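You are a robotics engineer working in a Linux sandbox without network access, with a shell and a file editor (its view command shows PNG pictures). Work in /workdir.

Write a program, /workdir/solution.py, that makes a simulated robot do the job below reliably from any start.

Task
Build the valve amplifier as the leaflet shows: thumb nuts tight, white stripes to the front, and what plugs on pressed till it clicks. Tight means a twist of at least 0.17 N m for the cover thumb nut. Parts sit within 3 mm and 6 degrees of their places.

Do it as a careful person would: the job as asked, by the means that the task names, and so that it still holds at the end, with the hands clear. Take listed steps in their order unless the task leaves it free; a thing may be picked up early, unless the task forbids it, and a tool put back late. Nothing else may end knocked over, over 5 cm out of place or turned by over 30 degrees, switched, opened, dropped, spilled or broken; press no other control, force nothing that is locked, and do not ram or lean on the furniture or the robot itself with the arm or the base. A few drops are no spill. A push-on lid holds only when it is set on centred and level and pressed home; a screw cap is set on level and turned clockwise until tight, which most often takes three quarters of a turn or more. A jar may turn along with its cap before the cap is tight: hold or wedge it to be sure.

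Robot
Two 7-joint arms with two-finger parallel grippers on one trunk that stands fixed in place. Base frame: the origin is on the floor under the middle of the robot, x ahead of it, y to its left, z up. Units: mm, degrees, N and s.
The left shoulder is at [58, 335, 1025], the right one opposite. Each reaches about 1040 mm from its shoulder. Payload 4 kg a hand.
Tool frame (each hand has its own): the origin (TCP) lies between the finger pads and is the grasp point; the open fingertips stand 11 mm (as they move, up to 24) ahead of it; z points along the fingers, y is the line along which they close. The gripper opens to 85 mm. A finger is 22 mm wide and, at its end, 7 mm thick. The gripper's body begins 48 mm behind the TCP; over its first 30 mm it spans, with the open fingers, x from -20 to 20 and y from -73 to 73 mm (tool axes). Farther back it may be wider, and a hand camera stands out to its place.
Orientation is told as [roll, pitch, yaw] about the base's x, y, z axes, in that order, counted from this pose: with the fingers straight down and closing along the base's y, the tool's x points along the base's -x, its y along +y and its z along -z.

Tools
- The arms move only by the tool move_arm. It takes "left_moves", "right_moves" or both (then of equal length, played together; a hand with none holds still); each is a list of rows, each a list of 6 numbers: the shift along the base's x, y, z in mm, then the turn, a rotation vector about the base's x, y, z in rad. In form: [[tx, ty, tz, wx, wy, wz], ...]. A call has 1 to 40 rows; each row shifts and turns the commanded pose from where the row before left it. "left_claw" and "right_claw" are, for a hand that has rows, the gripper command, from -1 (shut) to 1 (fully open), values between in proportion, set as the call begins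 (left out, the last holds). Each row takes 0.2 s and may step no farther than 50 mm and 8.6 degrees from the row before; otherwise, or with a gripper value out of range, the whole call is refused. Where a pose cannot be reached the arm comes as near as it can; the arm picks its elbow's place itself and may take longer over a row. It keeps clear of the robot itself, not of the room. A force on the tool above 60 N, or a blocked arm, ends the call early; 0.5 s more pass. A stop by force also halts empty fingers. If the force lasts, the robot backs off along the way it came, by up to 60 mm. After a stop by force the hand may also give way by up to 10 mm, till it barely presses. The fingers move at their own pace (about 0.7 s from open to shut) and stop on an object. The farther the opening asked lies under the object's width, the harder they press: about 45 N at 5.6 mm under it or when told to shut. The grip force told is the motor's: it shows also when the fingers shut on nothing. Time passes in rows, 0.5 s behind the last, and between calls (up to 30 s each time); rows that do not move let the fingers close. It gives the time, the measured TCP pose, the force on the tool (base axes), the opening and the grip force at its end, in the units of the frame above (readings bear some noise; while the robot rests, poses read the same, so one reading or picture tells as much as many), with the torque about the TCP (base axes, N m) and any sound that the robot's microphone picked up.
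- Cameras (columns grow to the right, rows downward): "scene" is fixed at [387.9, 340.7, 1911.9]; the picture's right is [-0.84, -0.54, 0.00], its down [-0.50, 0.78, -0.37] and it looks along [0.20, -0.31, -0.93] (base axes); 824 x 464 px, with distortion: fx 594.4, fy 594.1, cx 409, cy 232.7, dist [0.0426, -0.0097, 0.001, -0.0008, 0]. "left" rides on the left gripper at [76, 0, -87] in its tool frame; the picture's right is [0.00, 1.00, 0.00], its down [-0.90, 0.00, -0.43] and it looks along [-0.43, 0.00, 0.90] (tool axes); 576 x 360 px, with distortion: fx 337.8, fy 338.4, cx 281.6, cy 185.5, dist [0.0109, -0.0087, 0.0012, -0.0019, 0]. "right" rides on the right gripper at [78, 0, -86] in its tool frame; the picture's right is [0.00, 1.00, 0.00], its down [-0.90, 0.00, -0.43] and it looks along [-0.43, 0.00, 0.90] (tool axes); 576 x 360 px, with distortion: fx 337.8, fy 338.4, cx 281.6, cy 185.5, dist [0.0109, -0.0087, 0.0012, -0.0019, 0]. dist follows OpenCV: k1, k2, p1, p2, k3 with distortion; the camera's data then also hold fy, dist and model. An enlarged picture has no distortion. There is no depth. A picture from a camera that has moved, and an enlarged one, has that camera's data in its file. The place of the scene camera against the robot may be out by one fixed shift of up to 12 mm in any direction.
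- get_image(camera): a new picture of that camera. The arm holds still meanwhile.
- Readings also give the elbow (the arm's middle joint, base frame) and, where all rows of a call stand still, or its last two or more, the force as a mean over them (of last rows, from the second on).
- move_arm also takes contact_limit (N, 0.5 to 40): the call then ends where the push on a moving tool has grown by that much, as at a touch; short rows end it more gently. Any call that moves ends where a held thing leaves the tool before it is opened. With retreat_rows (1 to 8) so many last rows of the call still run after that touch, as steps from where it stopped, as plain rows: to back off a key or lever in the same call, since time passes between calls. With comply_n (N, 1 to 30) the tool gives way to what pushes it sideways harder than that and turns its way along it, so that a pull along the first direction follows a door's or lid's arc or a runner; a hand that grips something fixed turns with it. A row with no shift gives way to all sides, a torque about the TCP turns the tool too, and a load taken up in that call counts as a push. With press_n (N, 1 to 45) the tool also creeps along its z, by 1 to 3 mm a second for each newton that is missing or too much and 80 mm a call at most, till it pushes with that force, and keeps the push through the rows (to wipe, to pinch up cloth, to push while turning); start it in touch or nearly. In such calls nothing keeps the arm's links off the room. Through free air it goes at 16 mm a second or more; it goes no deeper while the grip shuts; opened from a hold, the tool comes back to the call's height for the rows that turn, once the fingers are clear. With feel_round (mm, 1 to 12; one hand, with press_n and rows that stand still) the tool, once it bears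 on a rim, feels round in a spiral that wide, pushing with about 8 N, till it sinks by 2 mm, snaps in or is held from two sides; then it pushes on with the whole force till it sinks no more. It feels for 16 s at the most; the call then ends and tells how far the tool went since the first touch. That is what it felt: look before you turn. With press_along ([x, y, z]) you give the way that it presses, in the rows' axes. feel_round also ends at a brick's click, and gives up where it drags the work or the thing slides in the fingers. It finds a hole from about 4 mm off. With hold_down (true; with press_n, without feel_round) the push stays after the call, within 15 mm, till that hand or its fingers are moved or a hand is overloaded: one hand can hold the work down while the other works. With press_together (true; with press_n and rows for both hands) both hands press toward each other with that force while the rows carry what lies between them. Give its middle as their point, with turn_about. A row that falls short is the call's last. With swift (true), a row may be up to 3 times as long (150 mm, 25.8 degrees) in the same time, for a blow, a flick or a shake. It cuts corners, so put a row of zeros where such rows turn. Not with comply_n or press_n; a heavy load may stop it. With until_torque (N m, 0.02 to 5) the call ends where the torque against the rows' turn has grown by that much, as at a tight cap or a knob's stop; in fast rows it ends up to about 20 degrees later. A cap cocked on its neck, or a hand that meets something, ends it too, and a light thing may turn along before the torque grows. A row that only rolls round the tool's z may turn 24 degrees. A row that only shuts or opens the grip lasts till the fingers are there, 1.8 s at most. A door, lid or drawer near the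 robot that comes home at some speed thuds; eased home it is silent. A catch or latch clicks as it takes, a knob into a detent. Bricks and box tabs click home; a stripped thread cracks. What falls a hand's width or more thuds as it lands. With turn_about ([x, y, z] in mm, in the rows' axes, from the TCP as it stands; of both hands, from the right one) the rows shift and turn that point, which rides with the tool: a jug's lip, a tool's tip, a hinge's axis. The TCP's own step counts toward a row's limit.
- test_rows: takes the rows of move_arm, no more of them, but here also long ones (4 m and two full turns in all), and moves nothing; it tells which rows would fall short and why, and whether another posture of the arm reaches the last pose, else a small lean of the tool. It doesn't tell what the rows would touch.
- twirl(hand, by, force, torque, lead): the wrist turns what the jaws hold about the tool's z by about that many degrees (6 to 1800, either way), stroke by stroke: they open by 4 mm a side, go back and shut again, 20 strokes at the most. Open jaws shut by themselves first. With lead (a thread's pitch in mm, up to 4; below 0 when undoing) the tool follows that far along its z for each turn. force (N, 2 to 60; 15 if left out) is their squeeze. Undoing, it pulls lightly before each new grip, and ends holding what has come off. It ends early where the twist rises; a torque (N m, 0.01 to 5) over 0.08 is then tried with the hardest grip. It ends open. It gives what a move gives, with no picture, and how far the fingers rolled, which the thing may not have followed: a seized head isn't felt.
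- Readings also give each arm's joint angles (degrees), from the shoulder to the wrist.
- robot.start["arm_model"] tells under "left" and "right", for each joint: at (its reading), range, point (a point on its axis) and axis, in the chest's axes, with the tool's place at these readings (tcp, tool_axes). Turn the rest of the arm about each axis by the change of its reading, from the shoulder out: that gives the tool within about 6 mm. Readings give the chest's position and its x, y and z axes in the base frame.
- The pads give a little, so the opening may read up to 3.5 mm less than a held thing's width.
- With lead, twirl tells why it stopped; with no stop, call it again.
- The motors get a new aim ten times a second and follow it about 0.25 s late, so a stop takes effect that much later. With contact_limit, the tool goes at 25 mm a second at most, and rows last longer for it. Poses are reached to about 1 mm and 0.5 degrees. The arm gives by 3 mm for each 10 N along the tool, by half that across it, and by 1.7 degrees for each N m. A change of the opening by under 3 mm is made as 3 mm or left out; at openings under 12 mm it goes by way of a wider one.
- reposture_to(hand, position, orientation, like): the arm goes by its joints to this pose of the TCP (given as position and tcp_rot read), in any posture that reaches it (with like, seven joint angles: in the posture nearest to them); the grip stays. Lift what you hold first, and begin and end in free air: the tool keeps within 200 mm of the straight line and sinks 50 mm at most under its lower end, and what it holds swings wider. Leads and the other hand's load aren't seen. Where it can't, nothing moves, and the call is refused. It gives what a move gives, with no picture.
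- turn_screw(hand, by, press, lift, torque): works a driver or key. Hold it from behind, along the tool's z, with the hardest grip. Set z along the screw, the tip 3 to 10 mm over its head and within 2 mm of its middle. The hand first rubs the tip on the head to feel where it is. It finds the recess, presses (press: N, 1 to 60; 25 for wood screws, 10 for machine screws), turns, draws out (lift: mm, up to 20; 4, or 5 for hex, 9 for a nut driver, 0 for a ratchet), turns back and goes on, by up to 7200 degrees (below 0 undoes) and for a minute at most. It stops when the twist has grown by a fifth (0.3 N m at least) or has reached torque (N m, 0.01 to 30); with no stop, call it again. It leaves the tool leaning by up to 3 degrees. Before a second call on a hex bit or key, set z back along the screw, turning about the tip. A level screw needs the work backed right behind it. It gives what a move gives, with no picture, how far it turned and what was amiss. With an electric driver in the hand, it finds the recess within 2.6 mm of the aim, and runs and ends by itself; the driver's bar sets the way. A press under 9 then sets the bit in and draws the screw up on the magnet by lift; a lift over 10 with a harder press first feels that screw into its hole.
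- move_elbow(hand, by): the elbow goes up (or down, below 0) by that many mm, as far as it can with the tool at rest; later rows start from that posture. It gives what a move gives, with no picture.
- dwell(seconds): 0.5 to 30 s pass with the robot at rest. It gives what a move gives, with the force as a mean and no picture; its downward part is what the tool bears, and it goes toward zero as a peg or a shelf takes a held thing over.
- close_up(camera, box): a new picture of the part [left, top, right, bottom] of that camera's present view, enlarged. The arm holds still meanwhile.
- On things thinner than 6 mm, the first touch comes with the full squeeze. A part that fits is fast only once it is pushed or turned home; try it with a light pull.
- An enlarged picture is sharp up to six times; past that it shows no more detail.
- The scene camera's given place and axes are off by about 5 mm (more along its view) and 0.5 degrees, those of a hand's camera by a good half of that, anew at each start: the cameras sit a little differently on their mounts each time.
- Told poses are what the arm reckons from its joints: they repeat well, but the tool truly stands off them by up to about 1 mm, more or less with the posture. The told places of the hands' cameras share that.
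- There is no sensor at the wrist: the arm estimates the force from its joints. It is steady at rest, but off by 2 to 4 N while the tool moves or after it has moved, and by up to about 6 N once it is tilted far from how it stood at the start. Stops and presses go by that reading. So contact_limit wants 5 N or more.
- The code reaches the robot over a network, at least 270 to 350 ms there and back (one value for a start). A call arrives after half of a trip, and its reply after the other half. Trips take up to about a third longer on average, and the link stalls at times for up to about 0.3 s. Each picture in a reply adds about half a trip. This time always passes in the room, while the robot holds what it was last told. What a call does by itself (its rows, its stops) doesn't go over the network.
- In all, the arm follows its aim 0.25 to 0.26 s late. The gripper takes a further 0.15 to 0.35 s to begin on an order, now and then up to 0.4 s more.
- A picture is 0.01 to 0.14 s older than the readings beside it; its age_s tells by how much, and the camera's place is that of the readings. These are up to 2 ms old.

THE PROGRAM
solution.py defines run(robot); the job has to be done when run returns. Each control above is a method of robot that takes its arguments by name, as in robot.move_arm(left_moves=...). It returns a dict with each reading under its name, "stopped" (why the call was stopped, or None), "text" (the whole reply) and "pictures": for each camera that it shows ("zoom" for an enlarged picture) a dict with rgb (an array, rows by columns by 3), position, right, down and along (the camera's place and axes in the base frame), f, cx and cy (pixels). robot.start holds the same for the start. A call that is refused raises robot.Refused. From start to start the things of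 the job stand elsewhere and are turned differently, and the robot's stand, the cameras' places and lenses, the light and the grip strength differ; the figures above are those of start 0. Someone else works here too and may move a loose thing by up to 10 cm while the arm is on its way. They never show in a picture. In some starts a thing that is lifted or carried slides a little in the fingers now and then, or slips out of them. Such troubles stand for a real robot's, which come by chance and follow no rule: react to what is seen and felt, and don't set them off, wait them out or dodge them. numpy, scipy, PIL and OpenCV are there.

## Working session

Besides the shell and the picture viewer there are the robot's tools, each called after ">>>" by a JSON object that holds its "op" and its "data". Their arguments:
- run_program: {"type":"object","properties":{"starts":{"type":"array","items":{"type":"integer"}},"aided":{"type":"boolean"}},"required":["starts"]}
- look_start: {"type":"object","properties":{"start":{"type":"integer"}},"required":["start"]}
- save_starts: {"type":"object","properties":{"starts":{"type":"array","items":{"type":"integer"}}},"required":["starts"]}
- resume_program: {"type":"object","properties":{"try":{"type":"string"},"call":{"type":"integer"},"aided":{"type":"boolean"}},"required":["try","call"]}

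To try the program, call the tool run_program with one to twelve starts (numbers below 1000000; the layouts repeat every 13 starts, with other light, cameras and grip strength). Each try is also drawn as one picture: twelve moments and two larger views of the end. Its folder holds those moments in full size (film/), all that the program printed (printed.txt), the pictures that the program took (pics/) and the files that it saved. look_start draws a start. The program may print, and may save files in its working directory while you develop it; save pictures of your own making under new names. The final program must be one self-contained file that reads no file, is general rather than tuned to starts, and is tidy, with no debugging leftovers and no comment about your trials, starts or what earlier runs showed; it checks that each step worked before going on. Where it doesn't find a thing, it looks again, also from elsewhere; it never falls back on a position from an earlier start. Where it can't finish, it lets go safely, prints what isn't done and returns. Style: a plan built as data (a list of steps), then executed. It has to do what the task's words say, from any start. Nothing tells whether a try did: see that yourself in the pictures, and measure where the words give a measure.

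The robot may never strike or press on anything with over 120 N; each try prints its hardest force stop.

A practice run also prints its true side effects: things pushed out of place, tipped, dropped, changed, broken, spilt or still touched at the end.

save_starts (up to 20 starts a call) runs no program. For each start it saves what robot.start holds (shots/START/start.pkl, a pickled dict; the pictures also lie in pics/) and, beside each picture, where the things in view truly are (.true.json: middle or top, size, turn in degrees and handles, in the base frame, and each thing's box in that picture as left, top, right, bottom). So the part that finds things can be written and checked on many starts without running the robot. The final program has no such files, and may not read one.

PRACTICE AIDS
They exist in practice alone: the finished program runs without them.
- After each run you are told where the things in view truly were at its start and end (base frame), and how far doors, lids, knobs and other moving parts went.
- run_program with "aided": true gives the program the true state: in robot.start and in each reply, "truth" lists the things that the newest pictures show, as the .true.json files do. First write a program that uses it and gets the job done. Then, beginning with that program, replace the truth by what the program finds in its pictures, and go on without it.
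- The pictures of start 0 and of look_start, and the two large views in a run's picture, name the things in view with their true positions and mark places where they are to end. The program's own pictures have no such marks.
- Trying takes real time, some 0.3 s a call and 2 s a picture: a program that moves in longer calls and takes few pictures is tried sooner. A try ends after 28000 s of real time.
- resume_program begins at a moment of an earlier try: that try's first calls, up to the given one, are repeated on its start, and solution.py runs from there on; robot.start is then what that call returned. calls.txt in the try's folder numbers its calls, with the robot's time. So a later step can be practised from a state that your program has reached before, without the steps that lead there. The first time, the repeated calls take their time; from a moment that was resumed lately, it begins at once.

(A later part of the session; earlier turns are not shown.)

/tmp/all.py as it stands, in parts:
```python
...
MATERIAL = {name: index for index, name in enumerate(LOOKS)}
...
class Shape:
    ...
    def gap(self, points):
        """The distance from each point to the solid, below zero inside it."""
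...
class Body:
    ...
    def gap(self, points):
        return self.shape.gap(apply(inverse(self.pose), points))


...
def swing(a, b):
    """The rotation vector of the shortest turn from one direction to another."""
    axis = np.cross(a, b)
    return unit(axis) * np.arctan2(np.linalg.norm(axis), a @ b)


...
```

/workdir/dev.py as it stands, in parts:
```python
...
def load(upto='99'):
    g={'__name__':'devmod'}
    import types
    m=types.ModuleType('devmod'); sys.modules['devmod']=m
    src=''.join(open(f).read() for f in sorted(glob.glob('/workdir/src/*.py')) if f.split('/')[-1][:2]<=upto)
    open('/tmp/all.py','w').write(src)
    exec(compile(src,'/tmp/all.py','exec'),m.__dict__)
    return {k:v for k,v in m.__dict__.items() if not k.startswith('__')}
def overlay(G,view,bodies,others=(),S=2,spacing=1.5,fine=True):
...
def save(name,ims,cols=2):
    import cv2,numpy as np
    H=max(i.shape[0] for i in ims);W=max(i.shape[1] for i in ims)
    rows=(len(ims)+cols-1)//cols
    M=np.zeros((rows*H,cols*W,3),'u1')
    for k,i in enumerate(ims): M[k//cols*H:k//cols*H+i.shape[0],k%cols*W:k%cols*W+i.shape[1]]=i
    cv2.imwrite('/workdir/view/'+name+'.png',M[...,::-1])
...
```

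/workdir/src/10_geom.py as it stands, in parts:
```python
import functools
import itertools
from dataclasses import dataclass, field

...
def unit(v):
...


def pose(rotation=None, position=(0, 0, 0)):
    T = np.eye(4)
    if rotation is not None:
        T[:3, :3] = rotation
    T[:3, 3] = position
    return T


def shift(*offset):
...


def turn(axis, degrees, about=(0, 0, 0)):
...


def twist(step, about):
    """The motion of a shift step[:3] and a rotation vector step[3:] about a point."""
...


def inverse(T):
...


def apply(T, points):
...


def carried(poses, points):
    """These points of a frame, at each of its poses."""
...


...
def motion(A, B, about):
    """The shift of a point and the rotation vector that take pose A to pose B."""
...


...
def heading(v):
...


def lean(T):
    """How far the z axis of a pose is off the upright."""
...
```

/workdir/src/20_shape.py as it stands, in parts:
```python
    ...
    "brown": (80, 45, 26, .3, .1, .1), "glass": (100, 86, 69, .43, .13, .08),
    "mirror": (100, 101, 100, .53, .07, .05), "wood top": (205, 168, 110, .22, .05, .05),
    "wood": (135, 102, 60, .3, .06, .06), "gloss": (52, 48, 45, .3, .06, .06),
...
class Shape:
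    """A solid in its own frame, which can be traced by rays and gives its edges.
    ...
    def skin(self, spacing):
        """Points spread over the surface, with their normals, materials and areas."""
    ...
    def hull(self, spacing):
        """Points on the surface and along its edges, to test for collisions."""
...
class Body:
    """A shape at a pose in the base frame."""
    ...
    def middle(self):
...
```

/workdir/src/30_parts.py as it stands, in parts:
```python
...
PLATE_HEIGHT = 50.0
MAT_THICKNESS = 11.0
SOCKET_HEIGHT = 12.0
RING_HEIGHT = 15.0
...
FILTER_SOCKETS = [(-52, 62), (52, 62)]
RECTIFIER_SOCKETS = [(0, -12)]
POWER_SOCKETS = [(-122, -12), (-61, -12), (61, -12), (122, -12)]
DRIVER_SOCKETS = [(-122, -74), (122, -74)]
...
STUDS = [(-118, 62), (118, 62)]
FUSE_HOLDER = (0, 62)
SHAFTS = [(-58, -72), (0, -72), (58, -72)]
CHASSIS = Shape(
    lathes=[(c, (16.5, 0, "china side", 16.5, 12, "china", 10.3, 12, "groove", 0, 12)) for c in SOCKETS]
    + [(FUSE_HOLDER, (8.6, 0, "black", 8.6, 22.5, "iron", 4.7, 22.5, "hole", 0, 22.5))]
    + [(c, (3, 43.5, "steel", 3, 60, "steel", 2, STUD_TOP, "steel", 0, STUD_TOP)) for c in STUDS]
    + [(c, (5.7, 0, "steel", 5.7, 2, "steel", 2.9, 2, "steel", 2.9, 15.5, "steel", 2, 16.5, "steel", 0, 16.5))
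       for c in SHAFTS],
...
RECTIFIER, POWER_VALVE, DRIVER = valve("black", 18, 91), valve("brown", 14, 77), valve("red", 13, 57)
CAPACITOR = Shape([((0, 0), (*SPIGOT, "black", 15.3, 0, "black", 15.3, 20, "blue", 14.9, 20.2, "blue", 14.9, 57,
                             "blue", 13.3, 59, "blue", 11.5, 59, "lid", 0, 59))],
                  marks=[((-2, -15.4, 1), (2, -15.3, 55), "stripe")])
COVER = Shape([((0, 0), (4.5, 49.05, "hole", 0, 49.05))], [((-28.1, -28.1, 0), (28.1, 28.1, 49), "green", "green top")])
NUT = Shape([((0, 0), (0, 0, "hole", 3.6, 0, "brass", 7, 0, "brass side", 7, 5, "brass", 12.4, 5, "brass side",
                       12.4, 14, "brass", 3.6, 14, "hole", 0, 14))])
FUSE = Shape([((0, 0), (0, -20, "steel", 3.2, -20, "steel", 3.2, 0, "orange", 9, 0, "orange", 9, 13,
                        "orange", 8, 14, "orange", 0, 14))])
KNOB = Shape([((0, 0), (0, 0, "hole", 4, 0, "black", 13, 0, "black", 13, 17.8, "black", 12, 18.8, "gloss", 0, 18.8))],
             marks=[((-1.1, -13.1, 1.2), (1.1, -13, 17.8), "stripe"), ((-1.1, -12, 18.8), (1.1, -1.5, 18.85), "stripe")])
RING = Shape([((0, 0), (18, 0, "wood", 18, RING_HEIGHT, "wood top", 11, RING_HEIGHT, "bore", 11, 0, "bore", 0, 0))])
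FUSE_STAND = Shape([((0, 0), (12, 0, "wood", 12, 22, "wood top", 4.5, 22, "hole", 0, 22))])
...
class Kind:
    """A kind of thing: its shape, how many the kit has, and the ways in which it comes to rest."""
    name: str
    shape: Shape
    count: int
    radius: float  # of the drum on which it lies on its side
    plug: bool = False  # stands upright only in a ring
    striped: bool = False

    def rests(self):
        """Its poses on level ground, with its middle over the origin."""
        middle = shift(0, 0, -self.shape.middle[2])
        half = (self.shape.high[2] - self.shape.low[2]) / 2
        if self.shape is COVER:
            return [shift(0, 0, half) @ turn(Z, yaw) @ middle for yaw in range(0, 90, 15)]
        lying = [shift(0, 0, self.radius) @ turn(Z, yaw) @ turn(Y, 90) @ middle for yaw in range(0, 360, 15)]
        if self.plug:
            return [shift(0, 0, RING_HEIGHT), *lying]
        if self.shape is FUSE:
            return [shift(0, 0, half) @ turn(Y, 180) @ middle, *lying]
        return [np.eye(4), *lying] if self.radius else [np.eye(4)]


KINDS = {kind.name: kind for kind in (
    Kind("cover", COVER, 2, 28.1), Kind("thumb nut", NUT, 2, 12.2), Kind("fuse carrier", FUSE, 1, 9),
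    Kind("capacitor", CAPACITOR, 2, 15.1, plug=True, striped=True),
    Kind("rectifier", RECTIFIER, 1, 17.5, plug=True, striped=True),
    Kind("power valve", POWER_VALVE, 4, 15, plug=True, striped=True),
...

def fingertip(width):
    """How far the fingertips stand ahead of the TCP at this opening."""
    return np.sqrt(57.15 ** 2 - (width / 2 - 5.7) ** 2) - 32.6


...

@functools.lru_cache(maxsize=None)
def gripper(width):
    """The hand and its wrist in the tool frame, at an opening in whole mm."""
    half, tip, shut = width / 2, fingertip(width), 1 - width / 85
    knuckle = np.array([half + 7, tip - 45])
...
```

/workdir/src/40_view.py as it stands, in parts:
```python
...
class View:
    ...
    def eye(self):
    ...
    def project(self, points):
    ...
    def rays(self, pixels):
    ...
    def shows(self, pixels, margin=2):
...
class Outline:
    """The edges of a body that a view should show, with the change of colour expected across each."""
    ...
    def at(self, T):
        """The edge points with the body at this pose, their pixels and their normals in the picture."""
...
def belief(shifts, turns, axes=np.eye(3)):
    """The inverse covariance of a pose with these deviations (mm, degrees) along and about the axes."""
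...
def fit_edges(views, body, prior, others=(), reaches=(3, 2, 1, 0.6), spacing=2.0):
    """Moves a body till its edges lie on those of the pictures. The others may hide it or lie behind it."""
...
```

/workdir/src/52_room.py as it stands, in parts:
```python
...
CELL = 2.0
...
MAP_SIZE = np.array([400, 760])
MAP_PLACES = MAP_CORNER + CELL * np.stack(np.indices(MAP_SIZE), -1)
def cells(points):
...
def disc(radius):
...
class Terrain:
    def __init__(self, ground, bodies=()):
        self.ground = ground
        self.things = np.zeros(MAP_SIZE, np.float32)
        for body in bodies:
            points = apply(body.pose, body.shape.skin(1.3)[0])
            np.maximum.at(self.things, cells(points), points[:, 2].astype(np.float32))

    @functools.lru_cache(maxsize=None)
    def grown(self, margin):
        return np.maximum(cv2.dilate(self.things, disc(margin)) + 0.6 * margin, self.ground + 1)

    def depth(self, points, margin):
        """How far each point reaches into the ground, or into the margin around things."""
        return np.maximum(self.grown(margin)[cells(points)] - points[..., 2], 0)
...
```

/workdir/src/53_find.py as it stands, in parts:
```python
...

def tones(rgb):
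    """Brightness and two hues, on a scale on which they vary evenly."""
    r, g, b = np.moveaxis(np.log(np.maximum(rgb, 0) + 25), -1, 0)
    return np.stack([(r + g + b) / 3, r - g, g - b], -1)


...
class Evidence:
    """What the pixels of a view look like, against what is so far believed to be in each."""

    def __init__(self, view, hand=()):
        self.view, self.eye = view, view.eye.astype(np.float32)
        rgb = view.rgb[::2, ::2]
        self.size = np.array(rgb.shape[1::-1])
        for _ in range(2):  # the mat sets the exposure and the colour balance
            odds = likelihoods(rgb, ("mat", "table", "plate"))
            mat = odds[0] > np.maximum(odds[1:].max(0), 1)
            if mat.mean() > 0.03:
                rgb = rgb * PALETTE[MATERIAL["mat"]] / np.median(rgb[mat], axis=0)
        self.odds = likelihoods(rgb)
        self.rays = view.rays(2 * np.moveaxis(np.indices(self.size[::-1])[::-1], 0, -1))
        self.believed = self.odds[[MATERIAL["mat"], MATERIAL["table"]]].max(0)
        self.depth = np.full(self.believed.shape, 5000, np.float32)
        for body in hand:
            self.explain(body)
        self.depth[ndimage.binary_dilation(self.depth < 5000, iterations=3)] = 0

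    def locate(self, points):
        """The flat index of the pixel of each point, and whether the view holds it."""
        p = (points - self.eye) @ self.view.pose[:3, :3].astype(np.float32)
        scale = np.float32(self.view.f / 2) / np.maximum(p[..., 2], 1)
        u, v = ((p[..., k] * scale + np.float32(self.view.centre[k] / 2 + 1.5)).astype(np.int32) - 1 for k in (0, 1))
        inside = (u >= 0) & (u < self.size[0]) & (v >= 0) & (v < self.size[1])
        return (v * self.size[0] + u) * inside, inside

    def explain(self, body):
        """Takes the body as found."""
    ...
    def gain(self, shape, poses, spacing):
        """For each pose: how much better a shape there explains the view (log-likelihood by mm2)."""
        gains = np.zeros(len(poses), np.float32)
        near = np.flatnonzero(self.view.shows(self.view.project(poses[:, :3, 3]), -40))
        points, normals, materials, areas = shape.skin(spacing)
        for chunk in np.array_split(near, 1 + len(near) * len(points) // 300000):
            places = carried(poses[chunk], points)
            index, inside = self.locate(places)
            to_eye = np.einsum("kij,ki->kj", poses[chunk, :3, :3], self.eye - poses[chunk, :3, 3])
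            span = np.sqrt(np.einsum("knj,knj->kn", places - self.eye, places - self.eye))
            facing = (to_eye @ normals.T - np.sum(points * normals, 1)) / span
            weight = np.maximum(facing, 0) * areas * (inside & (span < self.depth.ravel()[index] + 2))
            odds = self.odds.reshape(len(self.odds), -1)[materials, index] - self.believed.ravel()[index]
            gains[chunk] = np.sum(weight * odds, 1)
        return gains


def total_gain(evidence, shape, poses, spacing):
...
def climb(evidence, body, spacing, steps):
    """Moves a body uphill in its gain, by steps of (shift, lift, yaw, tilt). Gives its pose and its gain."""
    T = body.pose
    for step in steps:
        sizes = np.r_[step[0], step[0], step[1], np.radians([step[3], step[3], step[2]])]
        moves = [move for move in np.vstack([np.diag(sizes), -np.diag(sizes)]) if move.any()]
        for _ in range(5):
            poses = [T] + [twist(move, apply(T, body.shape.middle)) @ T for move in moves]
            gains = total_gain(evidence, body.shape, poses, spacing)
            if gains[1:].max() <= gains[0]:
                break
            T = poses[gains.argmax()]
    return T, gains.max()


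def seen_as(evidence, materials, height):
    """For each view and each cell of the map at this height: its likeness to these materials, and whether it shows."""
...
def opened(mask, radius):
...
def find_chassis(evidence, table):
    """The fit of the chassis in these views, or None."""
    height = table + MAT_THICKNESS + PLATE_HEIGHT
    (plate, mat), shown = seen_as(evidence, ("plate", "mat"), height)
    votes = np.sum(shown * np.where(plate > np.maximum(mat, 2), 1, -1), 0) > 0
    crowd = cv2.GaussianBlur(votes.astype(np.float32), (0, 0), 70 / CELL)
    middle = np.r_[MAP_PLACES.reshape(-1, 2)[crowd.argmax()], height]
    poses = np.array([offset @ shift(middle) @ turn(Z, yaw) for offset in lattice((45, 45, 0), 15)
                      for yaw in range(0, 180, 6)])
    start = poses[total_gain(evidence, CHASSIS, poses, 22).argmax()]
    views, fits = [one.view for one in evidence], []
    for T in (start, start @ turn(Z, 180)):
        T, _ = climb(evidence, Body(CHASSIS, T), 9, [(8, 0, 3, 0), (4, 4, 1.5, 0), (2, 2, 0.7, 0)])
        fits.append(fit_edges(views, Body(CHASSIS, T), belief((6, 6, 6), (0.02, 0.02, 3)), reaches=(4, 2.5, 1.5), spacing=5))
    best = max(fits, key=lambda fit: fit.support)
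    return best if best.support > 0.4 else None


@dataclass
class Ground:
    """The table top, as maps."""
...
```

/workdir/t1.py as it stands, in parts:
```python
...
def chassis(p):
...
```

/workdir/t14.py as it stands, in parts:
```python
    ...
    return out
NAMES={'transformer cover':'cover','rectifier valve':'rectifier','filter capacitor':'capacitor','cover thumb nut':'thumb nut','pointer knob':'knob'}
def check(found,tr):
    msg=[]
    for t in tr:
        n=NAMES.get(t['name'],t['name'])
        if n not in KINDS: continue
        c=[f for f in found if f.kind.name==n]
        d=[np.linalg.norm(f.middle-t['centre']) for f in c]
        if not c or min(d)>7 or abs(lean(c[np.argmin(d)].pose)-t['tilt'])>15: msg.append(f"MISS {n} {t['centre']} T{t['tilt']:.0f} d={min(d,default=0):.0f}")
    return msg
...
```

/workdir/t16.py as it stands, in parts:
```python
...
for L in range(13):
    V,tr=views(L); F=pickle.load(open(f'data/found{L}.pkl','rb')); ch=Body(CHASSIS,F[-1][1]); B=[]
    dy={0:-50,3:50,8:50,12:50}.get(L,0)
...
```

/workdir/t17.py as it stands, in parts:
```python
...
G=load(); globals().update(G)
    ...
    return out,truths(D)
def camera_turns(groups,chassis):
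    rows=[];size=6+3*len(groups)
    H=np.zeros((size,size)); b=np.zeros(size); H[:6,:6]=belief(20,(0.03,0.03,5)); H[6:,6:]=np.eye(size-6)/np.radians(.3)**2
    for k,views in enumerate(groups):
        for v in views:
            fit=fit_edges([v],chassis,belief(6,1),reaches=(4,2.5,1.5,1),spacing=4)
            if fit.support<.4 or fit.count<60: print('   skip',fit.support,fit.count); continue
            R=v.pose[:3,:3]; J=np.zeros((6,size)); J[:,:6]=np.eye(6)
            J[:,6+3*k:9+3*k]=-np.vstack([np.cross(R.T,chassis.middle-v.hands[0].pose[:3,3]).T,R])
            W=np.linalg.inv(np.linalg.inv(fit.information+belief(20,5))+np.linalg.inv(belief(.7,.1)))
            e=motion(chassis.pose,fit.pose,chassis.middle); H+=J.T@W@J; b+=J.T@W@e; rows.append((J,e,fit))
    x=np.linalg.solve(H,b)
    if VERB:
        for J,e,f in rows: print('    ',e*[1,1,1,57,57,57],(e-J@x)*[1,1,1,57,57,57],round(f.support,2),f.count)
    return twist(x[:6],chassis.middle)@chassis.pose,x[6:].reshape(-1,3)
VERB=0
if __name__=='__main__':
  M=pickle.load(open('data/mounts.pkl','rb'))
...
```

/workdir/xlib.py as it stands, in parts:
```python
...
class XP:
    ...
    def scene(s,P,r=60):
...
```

```bash
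cd /workdir && python3 - <<'E'
s=open('src/53_find.py').read()
a=s.index("@dataclass\nclass Ground:")
s=s[:a]+'''def camera_turns(groups, chassis):
    """For each group of views, the turn of its camera about the fingers with which all agree on the chassis."""
    size = 6 + 3 * len(groups)
    normal, right = np.eye(size) / np.radians(0.3) ** 2, np.zeros(size)
    normal[:6, :6] = belief(20, (0.03, 0.03, 5))
    for number, views in enumerate(groups):
        for view in views:
            fit = fit_edges([view], chassis, belief(6, 1), reaches=(4, 2.5, 1.5, 1), spacing=4)
            if fit.support > 0.5 and fit.count > 60:
                R, J = view.pose[:3, :3], np.eye(6, size)
                lever = chassis.middle - view.hands[0].pose[:3, 3]
                J[:, 6 + 3 * number:9 + 3 * number] = -np.vstack([np.cross(R.T, lever).T, R])
                weight = np.linalg.inv(np.linalg.inv(fit.information + belief(20, 5)) + np.linalg.inv(belief(0.7, 0.1)))
                normal += J.T @ weight @ J
                right += J.T @ weight @ motion(chassis.pose, fit.pose, chassis.middle)
    return np.linalg.solve(normal, right)[6:].reshape(-1, 3)


def best_span(coordinates, scores):
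    """The stretch of a coordinate over which the scores add up to most, and that sum."""
    order = np.argsort(coordinates)
    sums = np.cumsum(scores[order])
    end = np.argmax(sums - np.minimum.accumulate(sums))
    begin = np.argmin(sums[:end + 1])
    return coordinates[order[[begin, end]]], sums[end] - sums[begin]


def find_mat(evidence, table):
    """The mat as a body, and the map of where bare table or mat shows."""
    odds, shown = seen_as(evidence, GROUNDS, table + MAT_THICKNESS)
    mat, wood = odds[:2].max(0), odds[2:].max(0)
    votes = np.sum(shown * (np.maximum(mat, wood) > 2) * np.clip(mat - wood, -2, 1), 0)[::2, ::2]
    places, votes, options = MAP_PLACES[::2, ::2][votes != 0], votes[votes != 0], []
    for yaw in range(-10, 11):
        along = places @ turn(Z, yaw)[:2, :2]
        spans = np.array([[-np.inf, np.inf], np.median(along[votes > 0, 1]) + np.array([-250, 250])])
        for k in (0, 1, 0):
            within = (spans[1 - k, 0] <= along[:, 1 - k]) & (along[:, 1 - k] <= spans[1 - k, 1])
            spans[k], total = best_span(along[within, k], votes[within])
        options.append((total, yaw, spans))
    _, yaw, spans = max(options, key=lambda option: option[0])
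    slab = Shape(boxes=[((*spans[:, 0] - [0, 2], 0), (*spans[:, 1] + [2, 0], MAT_THICKNESS), "mat shade", "mat")])
    return Body(slab, shift(0, 0, table) @ turn(Z, yaw)), opened(np.any(shown & (wood > 2), 0), 4)


@dataclass(eq=False)
class Thing(Body):
    """A loose or mounted thing. Its shape is the plain one for as long as its stripe has not been seen."""
    kind: Kind = None
    mounted: bool = False

    @property
    def upright(self):
        return lean(self.pose) < 35


class Scene:
    """What is known of the table and of all that stands on it."""

    def __init__(self, evidence, chassis):
        self.chassis, self.things = chassis, []
        table = chassis.pose[2, 3] - PLATE_HEIGHT - MAT_THICKNESS
        self.mat, wood = find_mat(evidence, table)
        self.table = Body(Shape(boxes=[((0, -1000, -20), (1500, 1000, 0), "table", "table")]), shift(0, 0, table))
        off_mat = self.mat.gap(np.c_[MAP_PLACES.reshape(-1, 2), np.full(MAP_SIZE.prod(), table + 1)]).reshape(MAP_SIZE)
        self.ground = (table + MAT_THICKNESS * (off_mat < 1)).astype(np.float32)
        patches, _ = ndimage.label(opened(~wood & (off_mat > 0), 36))
        self.foreign = (patches > 0) & (np.bincount(patches.ravel())[patches] > (150 / CELL) ** 2)  # clutter or floor
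        clutter = self.foreign & (MAP_PLACES[..., 0] > self.mat.middle[0])
        self.barrier = self.ground + np.minimum(2 * CELL * ndimage.distance_transform_edt(clutter), 250).astype(np.float32)
        self.range = off_mat + 1000 * ndimage.binary_erosion(self.foreign, disc(12))  # how far out things lie

    def bodies(self, *but):
        return [self.chassis, self.mat, self.table, *(thing for thing in self.things if thing not in but)]

    def terrain(self, *but):
        return Terrain(self.barrier, [self.chassis, *(thing for thing in self.things if thing not in but)])

    def floor(self, points):
        """The height of the table, the mat or the chassis' plate under these points."""
        on_plate = np.all(np.abs(apply(inverse(self.chassis.pose), points)[..., :2]) < CHASSIS.high[:2], -1)
        return np.where(on_plate, self.chassis.pose[2, 3], self.ground[cells(points)])

    def settled(self, thing):
        """The thing's pose if it rests on level ground, else the pose that it has; and how far to trust it."""
        axis = thing.pose[:3, 2]
        rest = Z * np.sign(axis[2]) if abs(axis[2]) > 0.7 else unit(axis * [1, 1, 0])
        T = twist(np.r_[0, 0, 0, swing(axis, rest)], thing.middle) @ thing.pose
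        points = apply(T, thing.kind.shape.hull(4))
        in_ring = thing.kind.plug and thing.upright
        foot = T[2, 3] - RING_HEIGHT if in_ring else points[:, 2].min()
        contact = points[points[:, 2] < points[:, 2].min() + 3.5]
        heights = self.floor(np.vstack([contact + 4 * way for way in (X, Y, -X, -Y)]))
        rough = heights.max() > self.ground.max() + 1 or np.ptp(heights) > 1 or abs(foot - heights[0]) > 4.5
        if rough or (thing.kind.shape is COVER and rest[2] == 0):
            return thing.pose, belief(4, (7, 7, 12))
        tilt = 0.4 if rest[2] else 2.5
        return shift(0, 0, heights[0] - foot) @ T, belief((4, 4, 0.5), (tilt, tilt, 12))

    def fit(self, thing, views, reaches=(3, 2, 1.2, 0.7)):
        T, prior = self.settled(thing)
        return fit_edges(views, Body(thing.shape, T), prior, self.bodies(thing), reaches)

    def seeds(self, evidence, within):
        """Spots at which the views see something that they don't explain."""
        places = np.dstack([MAP_PLACES, self.ground])[::2, ::2]
        places[..., 2] = self.floor(places) + 8
        votes = np.zeros(places.shape[:2], np.float32)
        for one in evidence:
            index, inside = one.locate(places.astype(np.float32))
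            strange = (one.odds.max(0) - one.believed > 1.5).ravel()[index]
            votes += inside * (np.linalg.norm(places - one.eye, axis=2) < one.depth.ravel()[index]) * (2.0 * strange - 0.99)
        busy = cv2.GaussianBlur((votes > 0).astype(np.float32), (0, 0), 2.2) > 0.22
        return (places - 8 * Z)[busy & (self.range[::2, ::2] < within) & (np.indices(busy.shape).sum(0) % 2 == 0)]

    def guesses(self, evidence, kind, spots):
        """Distinct poses at which a thing of this kind may be."""
        poses = np.tile(np.array(kind.rests(), np.float32), (len(spots), 1, 1, 1))
        poses[..., :3, 3] += spots[:, None]
        poses = poses.reshape(-1, 4, 4)
        gains = total_gain(evidence, kind.shape.plain, poses, kind.shape.radius / 2.2)
        poses = poses[np.argsort(-gains)[:min(3000, np.sum(gains > 0.3 * kind.least_gain))]]
        gains = total_gain(evidence, kind.shape.plain, poses, kind.shape.radius / 4.5)
        poses, best = poses[np.argsort(-gains)[:np.sum(gains > 0.5 * kind.least_gain)]], []
        while len(poses) and len(best) < 60:
            best.append(poses[0].astype(float))
            apart = np.linalg.norm(carried(poses, kind.shape.middle[None])[:, 0] - apply(poses[0], kind.shape.middle), axis=1)
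            poses = poses[(apart > 0.35 * kind.shape.radius + 4) | (poses[:, :3, 2] @ poses[0, :3, 2] < 0.8)]
        return best + [self.chassis.pose @ seat for seat in kind.seats]

    def clashes(self, thing):
        """Whether a thing would lie well inside another."""
        points = apply(thing.pose, thing.kind.shape.skin(5)[0])
        others = [other for other in self.things if not (other.kind.name == "ring" and thing.kind.plug and thing.upright)]
        return any(np.mean(other.gap(points) < -3) > 0.12 for other in others
                   if np.linalg.norm(other.middle - thing.middle) < other.shape.radius + thing.shape.radius)

    def lacking(self, kind):
        return kind.count - sum(thing.kind is kind for thing in self.things)

    def add(self, thing):
        """Takes a thing as found, together with the ring in which it must stand."""
        news = [thing]
        foot = np.r_[thing.pose[:2, 3], self.ground[cells(thing.pose[:3, 3])]]
        if thing.kind.plug and thing.upright and thing.pose[2, 3] < foot[2] + 2 * RING_HEIGHT:
            if not any(other.shape is RING and np.linalg.norm(other.pose[:3, 3] - foot) < 15 for other in self.things):
                news.append(Thing(RING, shift(foot), KINDS["ring"]))
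        self.things += news
        return news

    def search(self, evidence, within):
        """Adds the things that are lacking, best first. Colours propose each, and its edges must bear it out."""
        for one in evidence:
            one.begin(self)
        spots, views, queue, tick = self.seeds(evidence, within), [one.view for one in evidence], [], itertools.count()

        def offer(thing, stage, trust):
            gain = total_gain(evidence, thing.shape, [thing.pose], thing.shape.radius / 8)[0]
            if gain * max(trust, 1) > thing.kind.least_gain:
                heapq.heappush(queue, (-gain * trust, next(tick), thing, stage, trust, len(self.things)))

        for kind in filter(self.lacking, KINDS.values()):
            for T in self.guesses(evidence, kind, spots):
                offer(Thing(kind.shape.plain, T, kind), "guessed", 1.4)
        while queue:
            score, _, thing, stage, trust, found_then = heapq.heappop(queue)
            if self.lacking(thing.kind) <= 0 or self.clashes(thing):
                continue
            if found_then < len(self.things):
                offer(thing, stage, trust)
            elif stage == "guessed":
                tilt = 0 if thing.upright and thing.kind.plug or not thing.kind.radius else 6
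                thing.pose = climb(evidence, thing, thing.shape.radius / 8, [(3, 0, 8, 0), (1.5, 2, 4, tilt), (0.8, 1, 2, 0)])
                offer(thing, "placed", 1.0)
            elif stage == "placed":
                fit = self.fit(thing, views)
                thing.pose = fit.pose
                thing.dbg = fit.support, fit.count
                if fit.support > 0.45 and fit.count > 8:
                    offer(thing, "borne out", fit.support)
            else:
                thing.dbg += (-score / trust / thing.shape.radius ** 2,)
                for new, one in itertools.product(self.add(thing), evidence):
                    one.explain(new)
'''
s=s.replace('''def tones(rgb):''','''GROUNDS = ("mat", "mat shade", "table", "table shade", "table glare")


def tones(rgb):''')
s=s.replace('''    def __init__(self, view, hand=()):''','''    def __init__(self, view):''')
a=s.index('        self.believed = self.odds[[MATERIAL["mat"]'); b=s.index("    def locate")
s=s[:a]+'''        self.begin()

    def begin(self, scene=None):
        """Believes in bare ground and in what the scene holds. The hands and foreign things tell nothing."""
        self.believed = self.odds[[MATERIAL[name] for name in GROUNDS]].max(0)
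        self.depth = np.full(self.believed.shape, 5000, np.float32)
        for body in self.view.hands:
            self.explain(body)
        blind = ndimage.binary_dilation(self.depth < 5000, iterations=3)
        if scene:
            drop = (scene.table.pose[2, 3] - self.eye[2]) / np.minimum(self.rays[..., 2:], -1e-3)
            blind |= scene.foreign[cells(self.eye + drop * self.rays)]
            for body in [scene.chassis, *scene.things]:
                self.explain(body)
        self.depth[blind] = 0

'''+s[b:]
s=s.replace('''Gives its pose and its gain."""''','''Gives its pose."""''').replace("    return T, gains.max()\n","    return T\n").replace("T, _ = climb(","T = climb(")
s=s.replace('''    """The fit of the chassis in these views, or None."""''','''    """The chassis as these views show it, or None."""''').replace("    return best if best.support > 0.4 else None","    return Body(CHASSIS, best.pose) if best.support > 0.4 else None")
open('src/53_find.py','w').write(s)
s=open('src/10_geom.py').read().replace("import functools\n","import functools\nimport heapq\n"); open('src/10_geom.py','w').write(s)
s=open('src/30_parts.py').read()
s=s.replace('''    striped: bool = False

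''','''    striped: bool = False
    seats: tuple = ()  # its poses on the chassis

    @property
    def least_gain(self):
        return 2.0 * self.shape.radius ** 2

''')
a=s.index("KINDS = {"); b=s.index("def fingertip")
s=s[:a]+'''def seats(places, height):
    return tuple(shift(x, y, height) for x, y in places)


KINDS = {kind.name: kind for kind in (
    Kind("cover", COVER, 2, 28.1, seats=seats(STUDS, 0)),
    Kind("thumb nut", NUT, 2, 12.2, seats=seats(STUDS, 49)),
    Kind("fuse carrier", FUSE, 1, 9, seats=seats([FUSE_HOLDER], 22.5)),
    Kind("capacitor", CAPACITOR, 2, 15.1, True, True, seats(FILTER_SOCKETS, SOCKET_HEIGHT)),
    Kind("rectifier", RECTIFIER, 1, 17.5, True, True, seats(RECTIFIER_SOCKETS, SOCKET_HEIGHT)),
    Kind("power valve", POWER_VALVE, 4, 15, True, True, seats(POWER_SOCKETS, SOCKET_HEIGHT)),
    Kind("driver valve", DRIVER, 2, 15, True, True, seats(DRIVER_SOCKETS, SOCKET_HEIGHT)),
    Kind("knob", KNOB, 3, 13, striped=True, seats=seats(SHAFTS, 3)),
    Kind("ring", RING, 9, 0), Kind("fuse stand", FUSE_STAND, 1, 0))}


'''+s[b:]
open('src/30_parts.py','w').write(s)
s=open('src/52_room.py').read()
s=s.replace('''        self.ground = ground
''','''        self.ground, self.maps = ground, {}
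''').replace('''    @functools.lru_cache(maxsize=None)
    def grown(self, margin):
        return np.maximum(cv2.dilate(self.things, disc(margin)) + 0.6 * margin, self.ground + 1)
''','''    def grown(self, margin):
        if margin not in self.maps:
            self.maps[margin] = np.maximum(cv2.dilate(self.things, disc(margin)) + 0.6 * margin, self.ground + 1)
        return self.maps[margin]
''')
open('src/52_room.py','w').write(s)
E
cat > t18.py <<'E'
from t17 import *
def draw(V,things,idx=(0,1,2,4,5,7)):
    out=[]
    for v in [V[i] for i in idx]:
        im=np.clip(v.rgb,0,255).astype('u1').copy()
        for t in things:
            o=Outline(v,t,[x for x in things if x is not t],1.5)
            for p in o.at(t.pose)[1] if len(o.local)>1 else []: cv2.circle(im,tuple((p*16).astype(int)),6,(0,255,0),-1,cv2.LINE_AA,4)
            p=v.project(t.middle)
            if t.kind.name!='ring' and v.shows(p): cv2.putText(im,t.kind.name[:3],tuple((p+[-12,-16]).astype(int)),0,.4,(0,255,255),1,cv2.LINE_AA)
        out.append(im)
    return out
NAMES={'transformer cover':'cover','rectifier valve':'rectifier','filter capacitor':'capacitor','cover thumb nut':'thumb nut','pointer knob':'knob'}
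def check(found,tr):
    msg=[]
    for t in tr:
        n=NAMES.get(t['name'],t['name'])
        if n not in KINDS: continue
        c=[f for f in found if f.kind.name==n]
        d=[np.linalg.norm(f.middle-t['centre']) for f in c]
        if not c or min(d)>4 or abs(lean(c[np.argmin(d)].pose)-t['tilt'])>5: msg.append(f"MISS {n} {t['centre']} T{t['tilt']:.0f} d={min(d,default=0):.0f}"+(f" T{lean(c[np.argmin(d)].pose):.0f}" if c else ''))
    return msg
def aligned(L):
    VV,tr=views(L); groups=[[v for v in VV[n] if v.tag in 'AB'] for n in VV]; V=groups[0]+groups[1]
    ch=find_chassis([Evidence(v) for v in V],750)
    for n,w in zip(VV,G['camera_turns'](groups,ch)):
        for v in VV[n]: v.pose=v.pose@twist(np.r_[0,0,0,w],apply(inverse(v.pose),v.hands[0].pose[:3,3]))
    ch.pose=fit_edges(V,ch,belief(6,(.02,.02,3)),reaches=(3,2,1.5),spacing=5).pose
    return VV,V,ch,tr
if __name__=='__main__':
  for L in map(int,sys.argv[1:]):
    VV,V,ch,tr=aligned(L); t=time.time()
    E=[Evidence(v) for v in V]; S=Scene(E,ch); t1=time.time()
    S.search(E,130); t2=time.time(); found=S.things
    print(L,round(t1-t,1),round(t2-t1,1),S.mat.shape.low[:2],S.mat.shape.high[:2],heading(S.mat.pose[:3,0]),check(found,tr),[(k.name,S.lacking(k)) for k in KINDS.values() if S.lacking(k)],'\n    ',' '.join(f"{x.kind.name[:3]}{'L'*int(lean(x.pose)>45)}:{x.dbg[2]:.0f}/{x.dbg[0]*100:.0f}" for x in found if hasattr(x,'dbg')),flush=True)
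    pickle.dump([(x.kind.name,x.pose) for x in found]+[('chassis',ch.pose)],open(f'data/found{L}.pkl','wb'))
    save(f'f{L}',draw(V,found),3)
E
cat > both.sh <<'E'
#!/bin/bash
export OMP_NUM_THREADS=1; cd /workdir
python3 $1 0 1 2 3 4 5 6 > /tmp/a.txt 2>&1 & python3 $1 7 8 9 10 11 12 > /tmp/b.txt 2>&1; wait; cat /tmp/a.txt /tmp/b.txt
E
chmod +x both.sh; ./both.sh t18.py
```

```text
0 2.7 17.4 [ 536. -470.] [866. 324.] 0.0 ['MISS power valve [575.0, 215.0, 808.0] T0 d=106 T0', 'MISS power valve [735.0, 215.0, 808.0] T0 d=105 T0', 'MISS driver valve [575.0, 145.0, 798.0] T0 d=487 T90', 'MISS driver valve [655.0, 215.0, 798.0] T0 d=496 T90'] [('power valve', 1), ('driver valve', 1), ('ring', 3), ('fuse stand', 1)] 
     cov:59/79 cov:41/88 cap:22/86 cap:13/76 rec:6/82 thu:39/64 kno:24/86 thu:35/68 pow:3/87 pow:3/80 kno:12/90 kno:11/89 powL:3/60 driL:3/48 rin:4/50 fusL:3/85
1 2.7 15.2 [ 532. -418.] [866. 372.] 0.0 ['MISS power valve [575.0, 265.0, 808.0] T0 d=105 T0', 'MISS driver valve [575.0, 195.0, 798.0] T0 d=339 T89', 'MISS driver valve [655.0, 265.0, 798.0] T0 d=283 T89', 'MISS knob [539.0, -320.0, 770.0] T0 d=2 T13'] [('driver valve', 1), ('knob', 1), ('ring', 2), ('fuse stand', 1)] 
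     cov:62/92 cov:46/85 cap:19/91 cap:14/89 rec:5/95 kno:21/87 thu:42/48 pow:3/92 pow:3/87 pow:3/88 thu:35/47 powL:4/49 kno:12/84 driL:5/48 rin:6/53 fusL:5/87
2 2.6 13.9 [ 532. -414.] [866. 372.] 0.0 ['MISS knob [543.0, -116.0, 770.0] T0 d=224 T96'] [('ring', 1), ('fuse stand', 1)] 
     cov:61/87 cov:58/73 capL:19/78 cap:14/92 rec:7/90 thu:46/61 thu:38/72 pow:4/93 pow:4/82 pow:4/92 pow:4/89 dri:5/85 dri:5/86 kno:13/89 knoL:11/72 fusL:9/87 knoL:9/48
3 2.6 19.2 [ 536. -370.] [866. 424.] 0.0 ['MISS power valve [655.0, 385.0, 808.0] T0 d=106 T0', 'MISS driver valve [575.0, 245.0, 798.0] T0 d=106 T0'] [('driver valve', 1), ('ring', 2), ('fuse stand', 1)] 
     cov:81/88 cov:40/82 capL:27/81 cap:16/87 thu:49/60 kno:25/90 kno:24/95 pow:4/93 thu:38/65 rec:3/95 kno:21/88 pow:4/87 pow:3/90 fusL:14/87 dri:3/93 powL:4/58 rin:6/46
4 2.6 16.7 [ 536. -418.] [862. 376.] 0.0 ['MISS driver valve [575.0, 195.0, 798.0] T0 d=0', 'MISS driver valve [655.0, 265.0, 798.0] T0 d=0'] [('driver valve', 2), ('knob', 2), ('ring', 1)] 
     cov:61/89 cov:31/79 cap:17/92 cap:13/82 rec:6/97 thu:39/81 thu:41/67 pow:4/92 pow:4/90 pow:3/90 pow:3/82 kno:16/83 fusL:13/93 rin:5/46 fus:5/56
5 2.7 15.8 [ 532. -418.] [862. 372.] 0.0 ['MISS fuse carrier [631.0, -404.0, 770.0] T90 d=2 T95'] [('fuse stand', 1)] 
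     cov:64/72 cov:29/67 capL:21/84 cap:19/85 rec:7/81 thu:46/70 thu:39/74 kno:27/84 pow:4/88 pow:4/88 pow:3/91 pow:4/85 kno:23/72 dri:4/82 dri:4/78 kno:14/69 fusL:6/70 rin:5/50
6 2.5 13.2 [ 536. -422.] [870. 372.] 0.0 ['MISS power valve [759.0, 289.0, 776.0] T91 d=118 T0', 'MISS driver valve [575.0, 195.0, 798.0] T0 d=107 T0', 'MISS knob [538.0, -64.0, 770.0] T0 d=331 T0'] [('power valve', 1), ('driver valve', 1), ('knob', 1), ('ring', 3), ('fuse stand', 1)] 
     cov:62/75 cov:27/84 capL:18/66 rec:6/85 capL:16/62 kno:28/91 kno:26/92 thu:40/63 pow:5/77 pow:4/93 pow:4/76 thu:39/58 dri:5/85 rin:7/100 fusL:11/94
7 2.5 18.5 [ 532. -414.] [866. 372.] 0.0 [] [('ring', 2)] 
     cov:29/83 cov:28/70 capL:22/84 rec:6/93 capL:9/84 thu:45/75 thu:36/74 kno:21/92 pow:3/91 pow:3/95 kno:18/86 pow:3/94 pow:3/87 fusL:14/91 dri:4/91 dri:3/86 knoL:11/82 fus:5/55
8 2.5 15.9 [ 532. -370.] [862. 420.] 0.0 ['MISS power valve [655.0, 385.0, 808.0] T0 d=104 T0', 'MISS power valve [735.0, 315.0, 808.0] T0 d=5 T0', 'MISS driver valve [575.0, 245.0, 798.0] T0 d=104 T0'] [('power valve', 1), ('driver valve', 1), ('knob', 1), ('ring', 3), ('fuse stand', 1)] 
     cov:61/96 cov:55/94 cap:15/93 capL:11/87 rec:4/89 pow:4/89 kno:22/84 pow:4/89 pow:3/83 kno:21/67 dri:4/81 thu:42/46 fusL:13/77 thu:41/47
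9 2.7 13.7 [ 536. -418.] [866. 372.] 0.0 ['MISS capacitor [539.0, 525.0, 765.0] T91 d=376 T90', 'MISS knob [545.0, -33.0, 770.0] T0 d=304 T0'] [('capacitor', 1), ('knob', 2), ('ring', 1), ('fuse stand', 1)] 
     cov:57/87 cov:32/75 capL:18/73 rec:6/97 pow:4/86 kno:22/89 pow:4/91 thu:35/64 thu:38/55 pow:3/83 pow:3/82 dri:5/87 dri:4/90 fusL:7/77 rin:3/48
10 2.6 15.6 [ 536. -418.] [866. 372.] 0.0 [] [('ring', 2), ('fuse stand', 1)] 
     cov:62/92 cov:36/82 capL:29/72 capL:28/72 rec:6/92 kno:25/89 kno:23/91 kno:23/85 thu:43/51 thu:37/54 pow:3/88 pow:3/89 pow:3/83 pow:3/76 dri:3/84 dri:3/78 fusL:9/88
11 2.7 17.9 [ 532. -418.] [862. 476.] 0.0 ['MISS power valve [575.0, 265.0, 808.0] T0 d=0', 'MISS power valve [655.0, 335.0, 808.0] T0 d=0', 'MISS power valve [655.0, 195.0, 808.0] T0 d=0', 'MISS power valve [735.0, 265.0, 808.0] T0 d=0', 'MISS driver valve [575.0, 195.0, 798.0] T0 d=0', 'MISS driver valve [655.0, 265.0, 798.0] T0 d=0', 'MISS fuse carrier [605.0, -417.0, 764.0] T111 d=2 T104'] [('power valve', 4), ('driver valve', 2), ('ring', 7)] 
     cov:58/88 cov:29/83 capL:20/85 cap:11/88 thu:38/86 thu:45/67 kno:23/94 rec:3/98 kno:18/93 kno:17/87 fusL:5/88 fus:4/52
12 2.8 19.1 [ 532. -370.] [862. 424.] 0.0 ['MISS power valve [575.0, 315.0, 808.0] T0 d=107 T0', 'MISS power valve [655.0, 385.0, 808.0] T0 d=140 T0', 'MISS power valve [706.0, 296.0, 776.0] T91 d=79 T0', 'MISS driver valve [575.0, 245.0, 798.0] T0 d=0', 'MISS driver valve [655.0, 315.0, 798.0] T0 d=0'] [('power valve', 1), ('driver valve', 2), ('ring', 6)] 
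     cov:70/80 cov:37/87 cap:15/83 kno:26/88 thu:41/67 thu:45/58 rec:3/97 kno:22/83 kno:16/93 pow:3/86 fusL:13/84 capL:4/72 powL:4/52 powL:3/51 fus:5/49
```

```bash
cd /workdir && python3 - <<'E'
s=open('src/53_find.py').read()
s=s.replace('''        self.believed = self.odds[[MATERIAL[name] for name in GROUNDS]].max(0)
        self.depth = np.full(self.believed.shape, 5000, np.float32)
''','''        odds = self.odds[[MATERIAL[name] for name in GROUNDS]] - np.float32(RARITY)[:, None, None]
        self.believed, self.depth = odds.max(0), np.full(odds.shape[1:], 5000, np.float32)
''')
s=s.replace('''            blind |= scene.foreign[cells(self.eye + drop * self.rays)]
''','''            spots = cells(self.eye + drop * self.rays)
            blind |= scene.foreign[spots]
            self.believed = np.select([scene.off_mat[spots] < -12, scene.off_mat[spots] > 15],
                                      [odds[:2].max(0), odds[2:].max(0)], self.believed)
''')
s=s.replace('''"table glare")
''','''"table glare")
RARITY = (0, 1, 0, 1, 0.5)
''',1)
s=s.replace('''            odds = self.odds.reshape(len(self.odds), -1)[materials, index]''','''            weight *= (points[:, 2] >= 0) | (poses[chunk, 2, 2, None] < 0.8)  # pins stand in a holder
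            odds = self.odds.reshape(len(self.odds), -1)[materials, index]''')
s=s.replace('''        off_mat = self.mat.gap(np.c_[MAP_PLACES.reshape(-1, 2), np.full(MAP_SIZE.prod(), table + 1)]).reshape(MAP_SIZE)
        self.ground = (table + MAT_THICKNESS * (off_mat < 1)).astype(np.float32)
        patches, _ = ndimage.label(opened(~wood & (off_mat > 0), 36))
''','''        spots = apply(inverse(self.mat.pose), np.dstack([MAP_PLACES, np.zeros(MAP_SIZE)]))
        self.off_mat = np.maximum(self.mat.shape.low - spots, spots - self.mat.shape.high)[..., :2].max(-1)
        self.ground = (table + MAT_THICKNESS * (self.off_mat < 1)).astype(np.float32)
        patches, _ = ndimage.label(opened(~wood & (self.off_mat > 0), 36))
''').replace("self.range = off_mat +","self.range = self.off_mat +")
open('src/53_find.py','w').write(s)
s=open('src/20_shape.py').read()
s=s.replace('"wood top": (205, 168, 110, .22, .05, .05)','"wood top": (222, 186, 122, .14, .04, .05)')
open('src/20_shape.py','w').write(s)
s=open('src/30_parts.py').read()
s=s.replace('11, 0, "bore", 0, 0))])','11, 0, "mat shade", 0, 0))])')
open('src/30_parts.py','w').write(s)
E
./both.sh t18.py
```

```text
0 2.6 15.1 [ 536. -470.] [866. 324.] 0.0 [] [] 
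     cov:60/79 cov:42/88 cap:25/86 pow:10/80 cap:15/76 rec:7/80 pow:9/81 dri:11/84 pow:7/87 pow:6/89 dri:8/82 kno:29/86 thu:42/64 thu:37/68 kno:15/90 kno:14/89 fusL:7/85 fus:3/49
1 2.9 16.0 [ 532. -418.] [866. 372.] 0.0 ['MISS knob [539.0, -320.0, 770.0] T0 d=2 T13'] [('knob', 1)] 
     cov:63/92 cov:47/85 cap:22/91 cap:15/89 rec:6/95 pow:8/88 pow:6/92 pow:7/88 dri:10/83 pow:6/88 dri:9/81 kno:27/87 thu:45/48 thu:38/47 kno:15/84 fusL:5/87 fus:5/56
2 2.7 15.6 [ 532. -414.] [866. 372.] 0.0 ['MISS knob [543.0, -116.0, 770.0] T0 d=357 T90'] [('knob', 1), ('fuse stand', 1)] 
     cov:62/87 cov:58/73 capL:21/76 rec:9/92 cap:15/92 pow:9/82 pow:8/93 pow:8/87 dri:11/85 pow:7/92 dri:10/89 thu:49/62 thu:41/72 kno:16/88 knoL:15/75 fusL:12/87 rin:6/85
3 2.6 19.2 [ 536. -370.] [866. 424.] 0.0 [] [('ring', 1), ('fuse stand', 1)] 
     cov:82/88 cov:41/82 capL:30/81 cap:17/87 pow:8/86 pow:7/91 dri:9/92 pow:6/90 dri:9/88 kno:33/90 kno:30/95 rec:4/93 thu:52/60 kno:27/89 thu:40/65 pow:4/96 fusL:21/88
4 2.4 17.9 [ 536. -418.] [862. 376.] 0.0 [] [('knob', 2)] 
     cov:63/89 cov:32/79 cap:19/93 rec:7/97 cap:14/82 pow:8/89 pow:7/92 dri:10/86 pow:7/82 pow:6/91 dri:9/85 thu:42/77 thu:42/59 kno:23/83 fusL:19/93 fus:3/54
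5 2.4 16.4 [ 532. -418.] [862. 372.] 0.0 ['MISS cover [755.0, -411.0, 785.0] T0 d=6 T1', 'MISS fuse carrier [631.0, -404.0, 770.0] T90 d=2 T95'] [('ring', 1)] 
     cov:65/72 cov:30/66 capL:23/83 cap:21/88 rec:8/82 pow:8/86 pow:8/87 pow:7/91 dri:10/80 pow:7/78 thu:49/70 kno:34/85 dri:9/82 thu:42/75 kno:30/72 kno:18/71 fusL:7/70 fus:4/51
6 2.4 16.3 [ 536. -422.] [870. 372.] 0.0 ['MISS power valve [655.0, 195.0, 808.0] T0 d=8 T2'] [('fuse stand', 1)] 
     cov:63/75 cov:27/76 capL:20/70 rec:8/82 capL:18/62 pow:7/93 pow:8/80 pow:8/77 dri:9/91 dri:10/85 kno:34/91 kno:33/93 thu:42/63 fusL:17/96 thu:40/51 kno:18/83 powL:4/57 rin:10/81 rin:6/82 rin:5/100
7 2.7 19.7 [ 532. -414.] [866. 372.] 0.0 [] [('ring', 2)] 
     cov:30/83 cov:28/70 capL:23/84 rec:7/93 capL:11/87 pow:6/92 pow:7/88 dri:10/84 pow:6/94 dri:8/91 thu:48/74 pow:5/95 kno:27/92 thu:39/74 kno:25/86 fusL:21/90 knoL:14/81 fus:4/64
8 3.0 17.1 [ 532. -370.] [862. 420.] 0.0 ['MISS power valve [735.0, 315.0, 808.0] T0 d=5 T0'] [('knob', 1), ('ring', 1), ('fuse stand', 1)] 
     cov:64/96 cov:55/94 cap:15/93 capL:11/87 pow:8/84 pow:7/91 rec:5/89 pow:7/86 dri:9/88 dri:9/81 kno:29/84 pow:4/97 thu:44/46 kno:25/67 fusL:21/77 thu:42/45
9 2.5 16.8 [ 536. -418.] [866. 372.] 0.0 ['MISS capacitor [539.0, 525.0, 765.0] T91 d=376 T90', 'MISS knob [545.0, -33.0, 770.0] T0 d=304 T0'] [('capacitor', 1), ('knob', 2), ('ring', 1), ('fuse stand', 1)] 
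     cov:59/87 cov:33/75 capL:21/73 rec:8/95 pow:9/88 pow:8/83 dri:11/87 pow:7/91 pow:7/81 dri:9/89 kno:28/89 thu:39/64 thu:40/62 fusL:7/77 rin:4/52
10 2.6 15.7 [ 536. -418.] [866. 372.] 0.0 [] [] 
     cov:63/92 cov:37/82 capL:32/72 capL:30/72 rec:8/93 pow:8/76 dri:11/85 pow:7/83 pow:7/88 pow:7/85 kno:32/89 dri:9/78 kno:29/91 kno:29/86 thu:45/51 thu:40/55 fusL:15/89 rin:5/80 rin:4/49 fus:3/59
11 2.4 16.3 [ 532. -418.] [862. 476.] 0.0 ['MISS fuse carrier [605.0, -417.0, 764.0] T111 d=2 T103'] [('ring', 1)] 
     cov:59/88 cov:29/83 capL:23/85 cap:12/88 rec:5/97 dri:8/92 thu:41/85 pow:6/89 kno:29/94 thu:47/67 pow:5/94 pow:5/94 pow:5/95 dri:7/92 kno:24/93 kno:22/87 fusL:6/86 fus:7/75
12 2.4 20.3 [ 532. -370.] [862. 424.] 0.0 ['MISS power valve [655.0, 385.0, 808.0] T0 d=107 T0'] [('ring', 3), ('fuse stand', 1)] 
     cov:71/80 cov:38/83 cap:16/83 kno:33/87 dri:9/79 rec:4/97 dri:8/86 pow:5/86 pow:5/91 thu:49/58 kno:28/83 thu:43/65 powL:5/65 kno:21/94 capL:6/73 powL:5/51 fusL:15/83
```

```bash
cd /workdir && cat > t19.py <<'E'
from t18 import *
ims=[]
for L,items in ((8,[('thumb nut',None),('ring',(575,385,761)),('fuse stand',None)]),(10,[('fuse stand',None),('ring',None)])):
    VV,V,ch,tr=aligned(L); E=[Evidence(v) for v in V]; S=Scene(E,ch)
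    F=pickle.load(open(f'data/found{L}.pkl','rb'))
    for n,p in items:
        c=[T for m,T in F if m==n]
        if p is None and not c: continue
        t=Thing(KINDS[n].shape.plain,shift(p) if p else c[-1],KINDS[n]); f=S.fit(t,V); t.pose=f.pose; print(L,n,f.support,f.count,f.pose[:3,3],total_gain(E,t.shape,[t.pose],2)/t.shape.radius**2)
        k=0
        for v in V:
            px=v.project(t.middle)
            if v.shows(px,30) and k<3:
                im=overlay(G,v,[t],S.bodies(),S=6); u,w=(px*6).astype(int); ims.append(im[w-170:w+170,u-170:u+170]); k+=1
save('a',ims,5)
E
OMP_NUM_THREADS=1 python3 t19.py
```

```text
8 thumb nut 0.4472643825871762 118 [ 686.89 -252.82  760.63] [40.72]
8 ring 0.824024913800994 227 [571.64 384.44 760.55] [0.37]
10 fuse stand 0.6172883820459926 43 [ 792.94 -121.55  810.74] [-10.85]
10 ring 0.4697533169607287 82 [ 570.19 -123.74  811.86] [-8.37]
```

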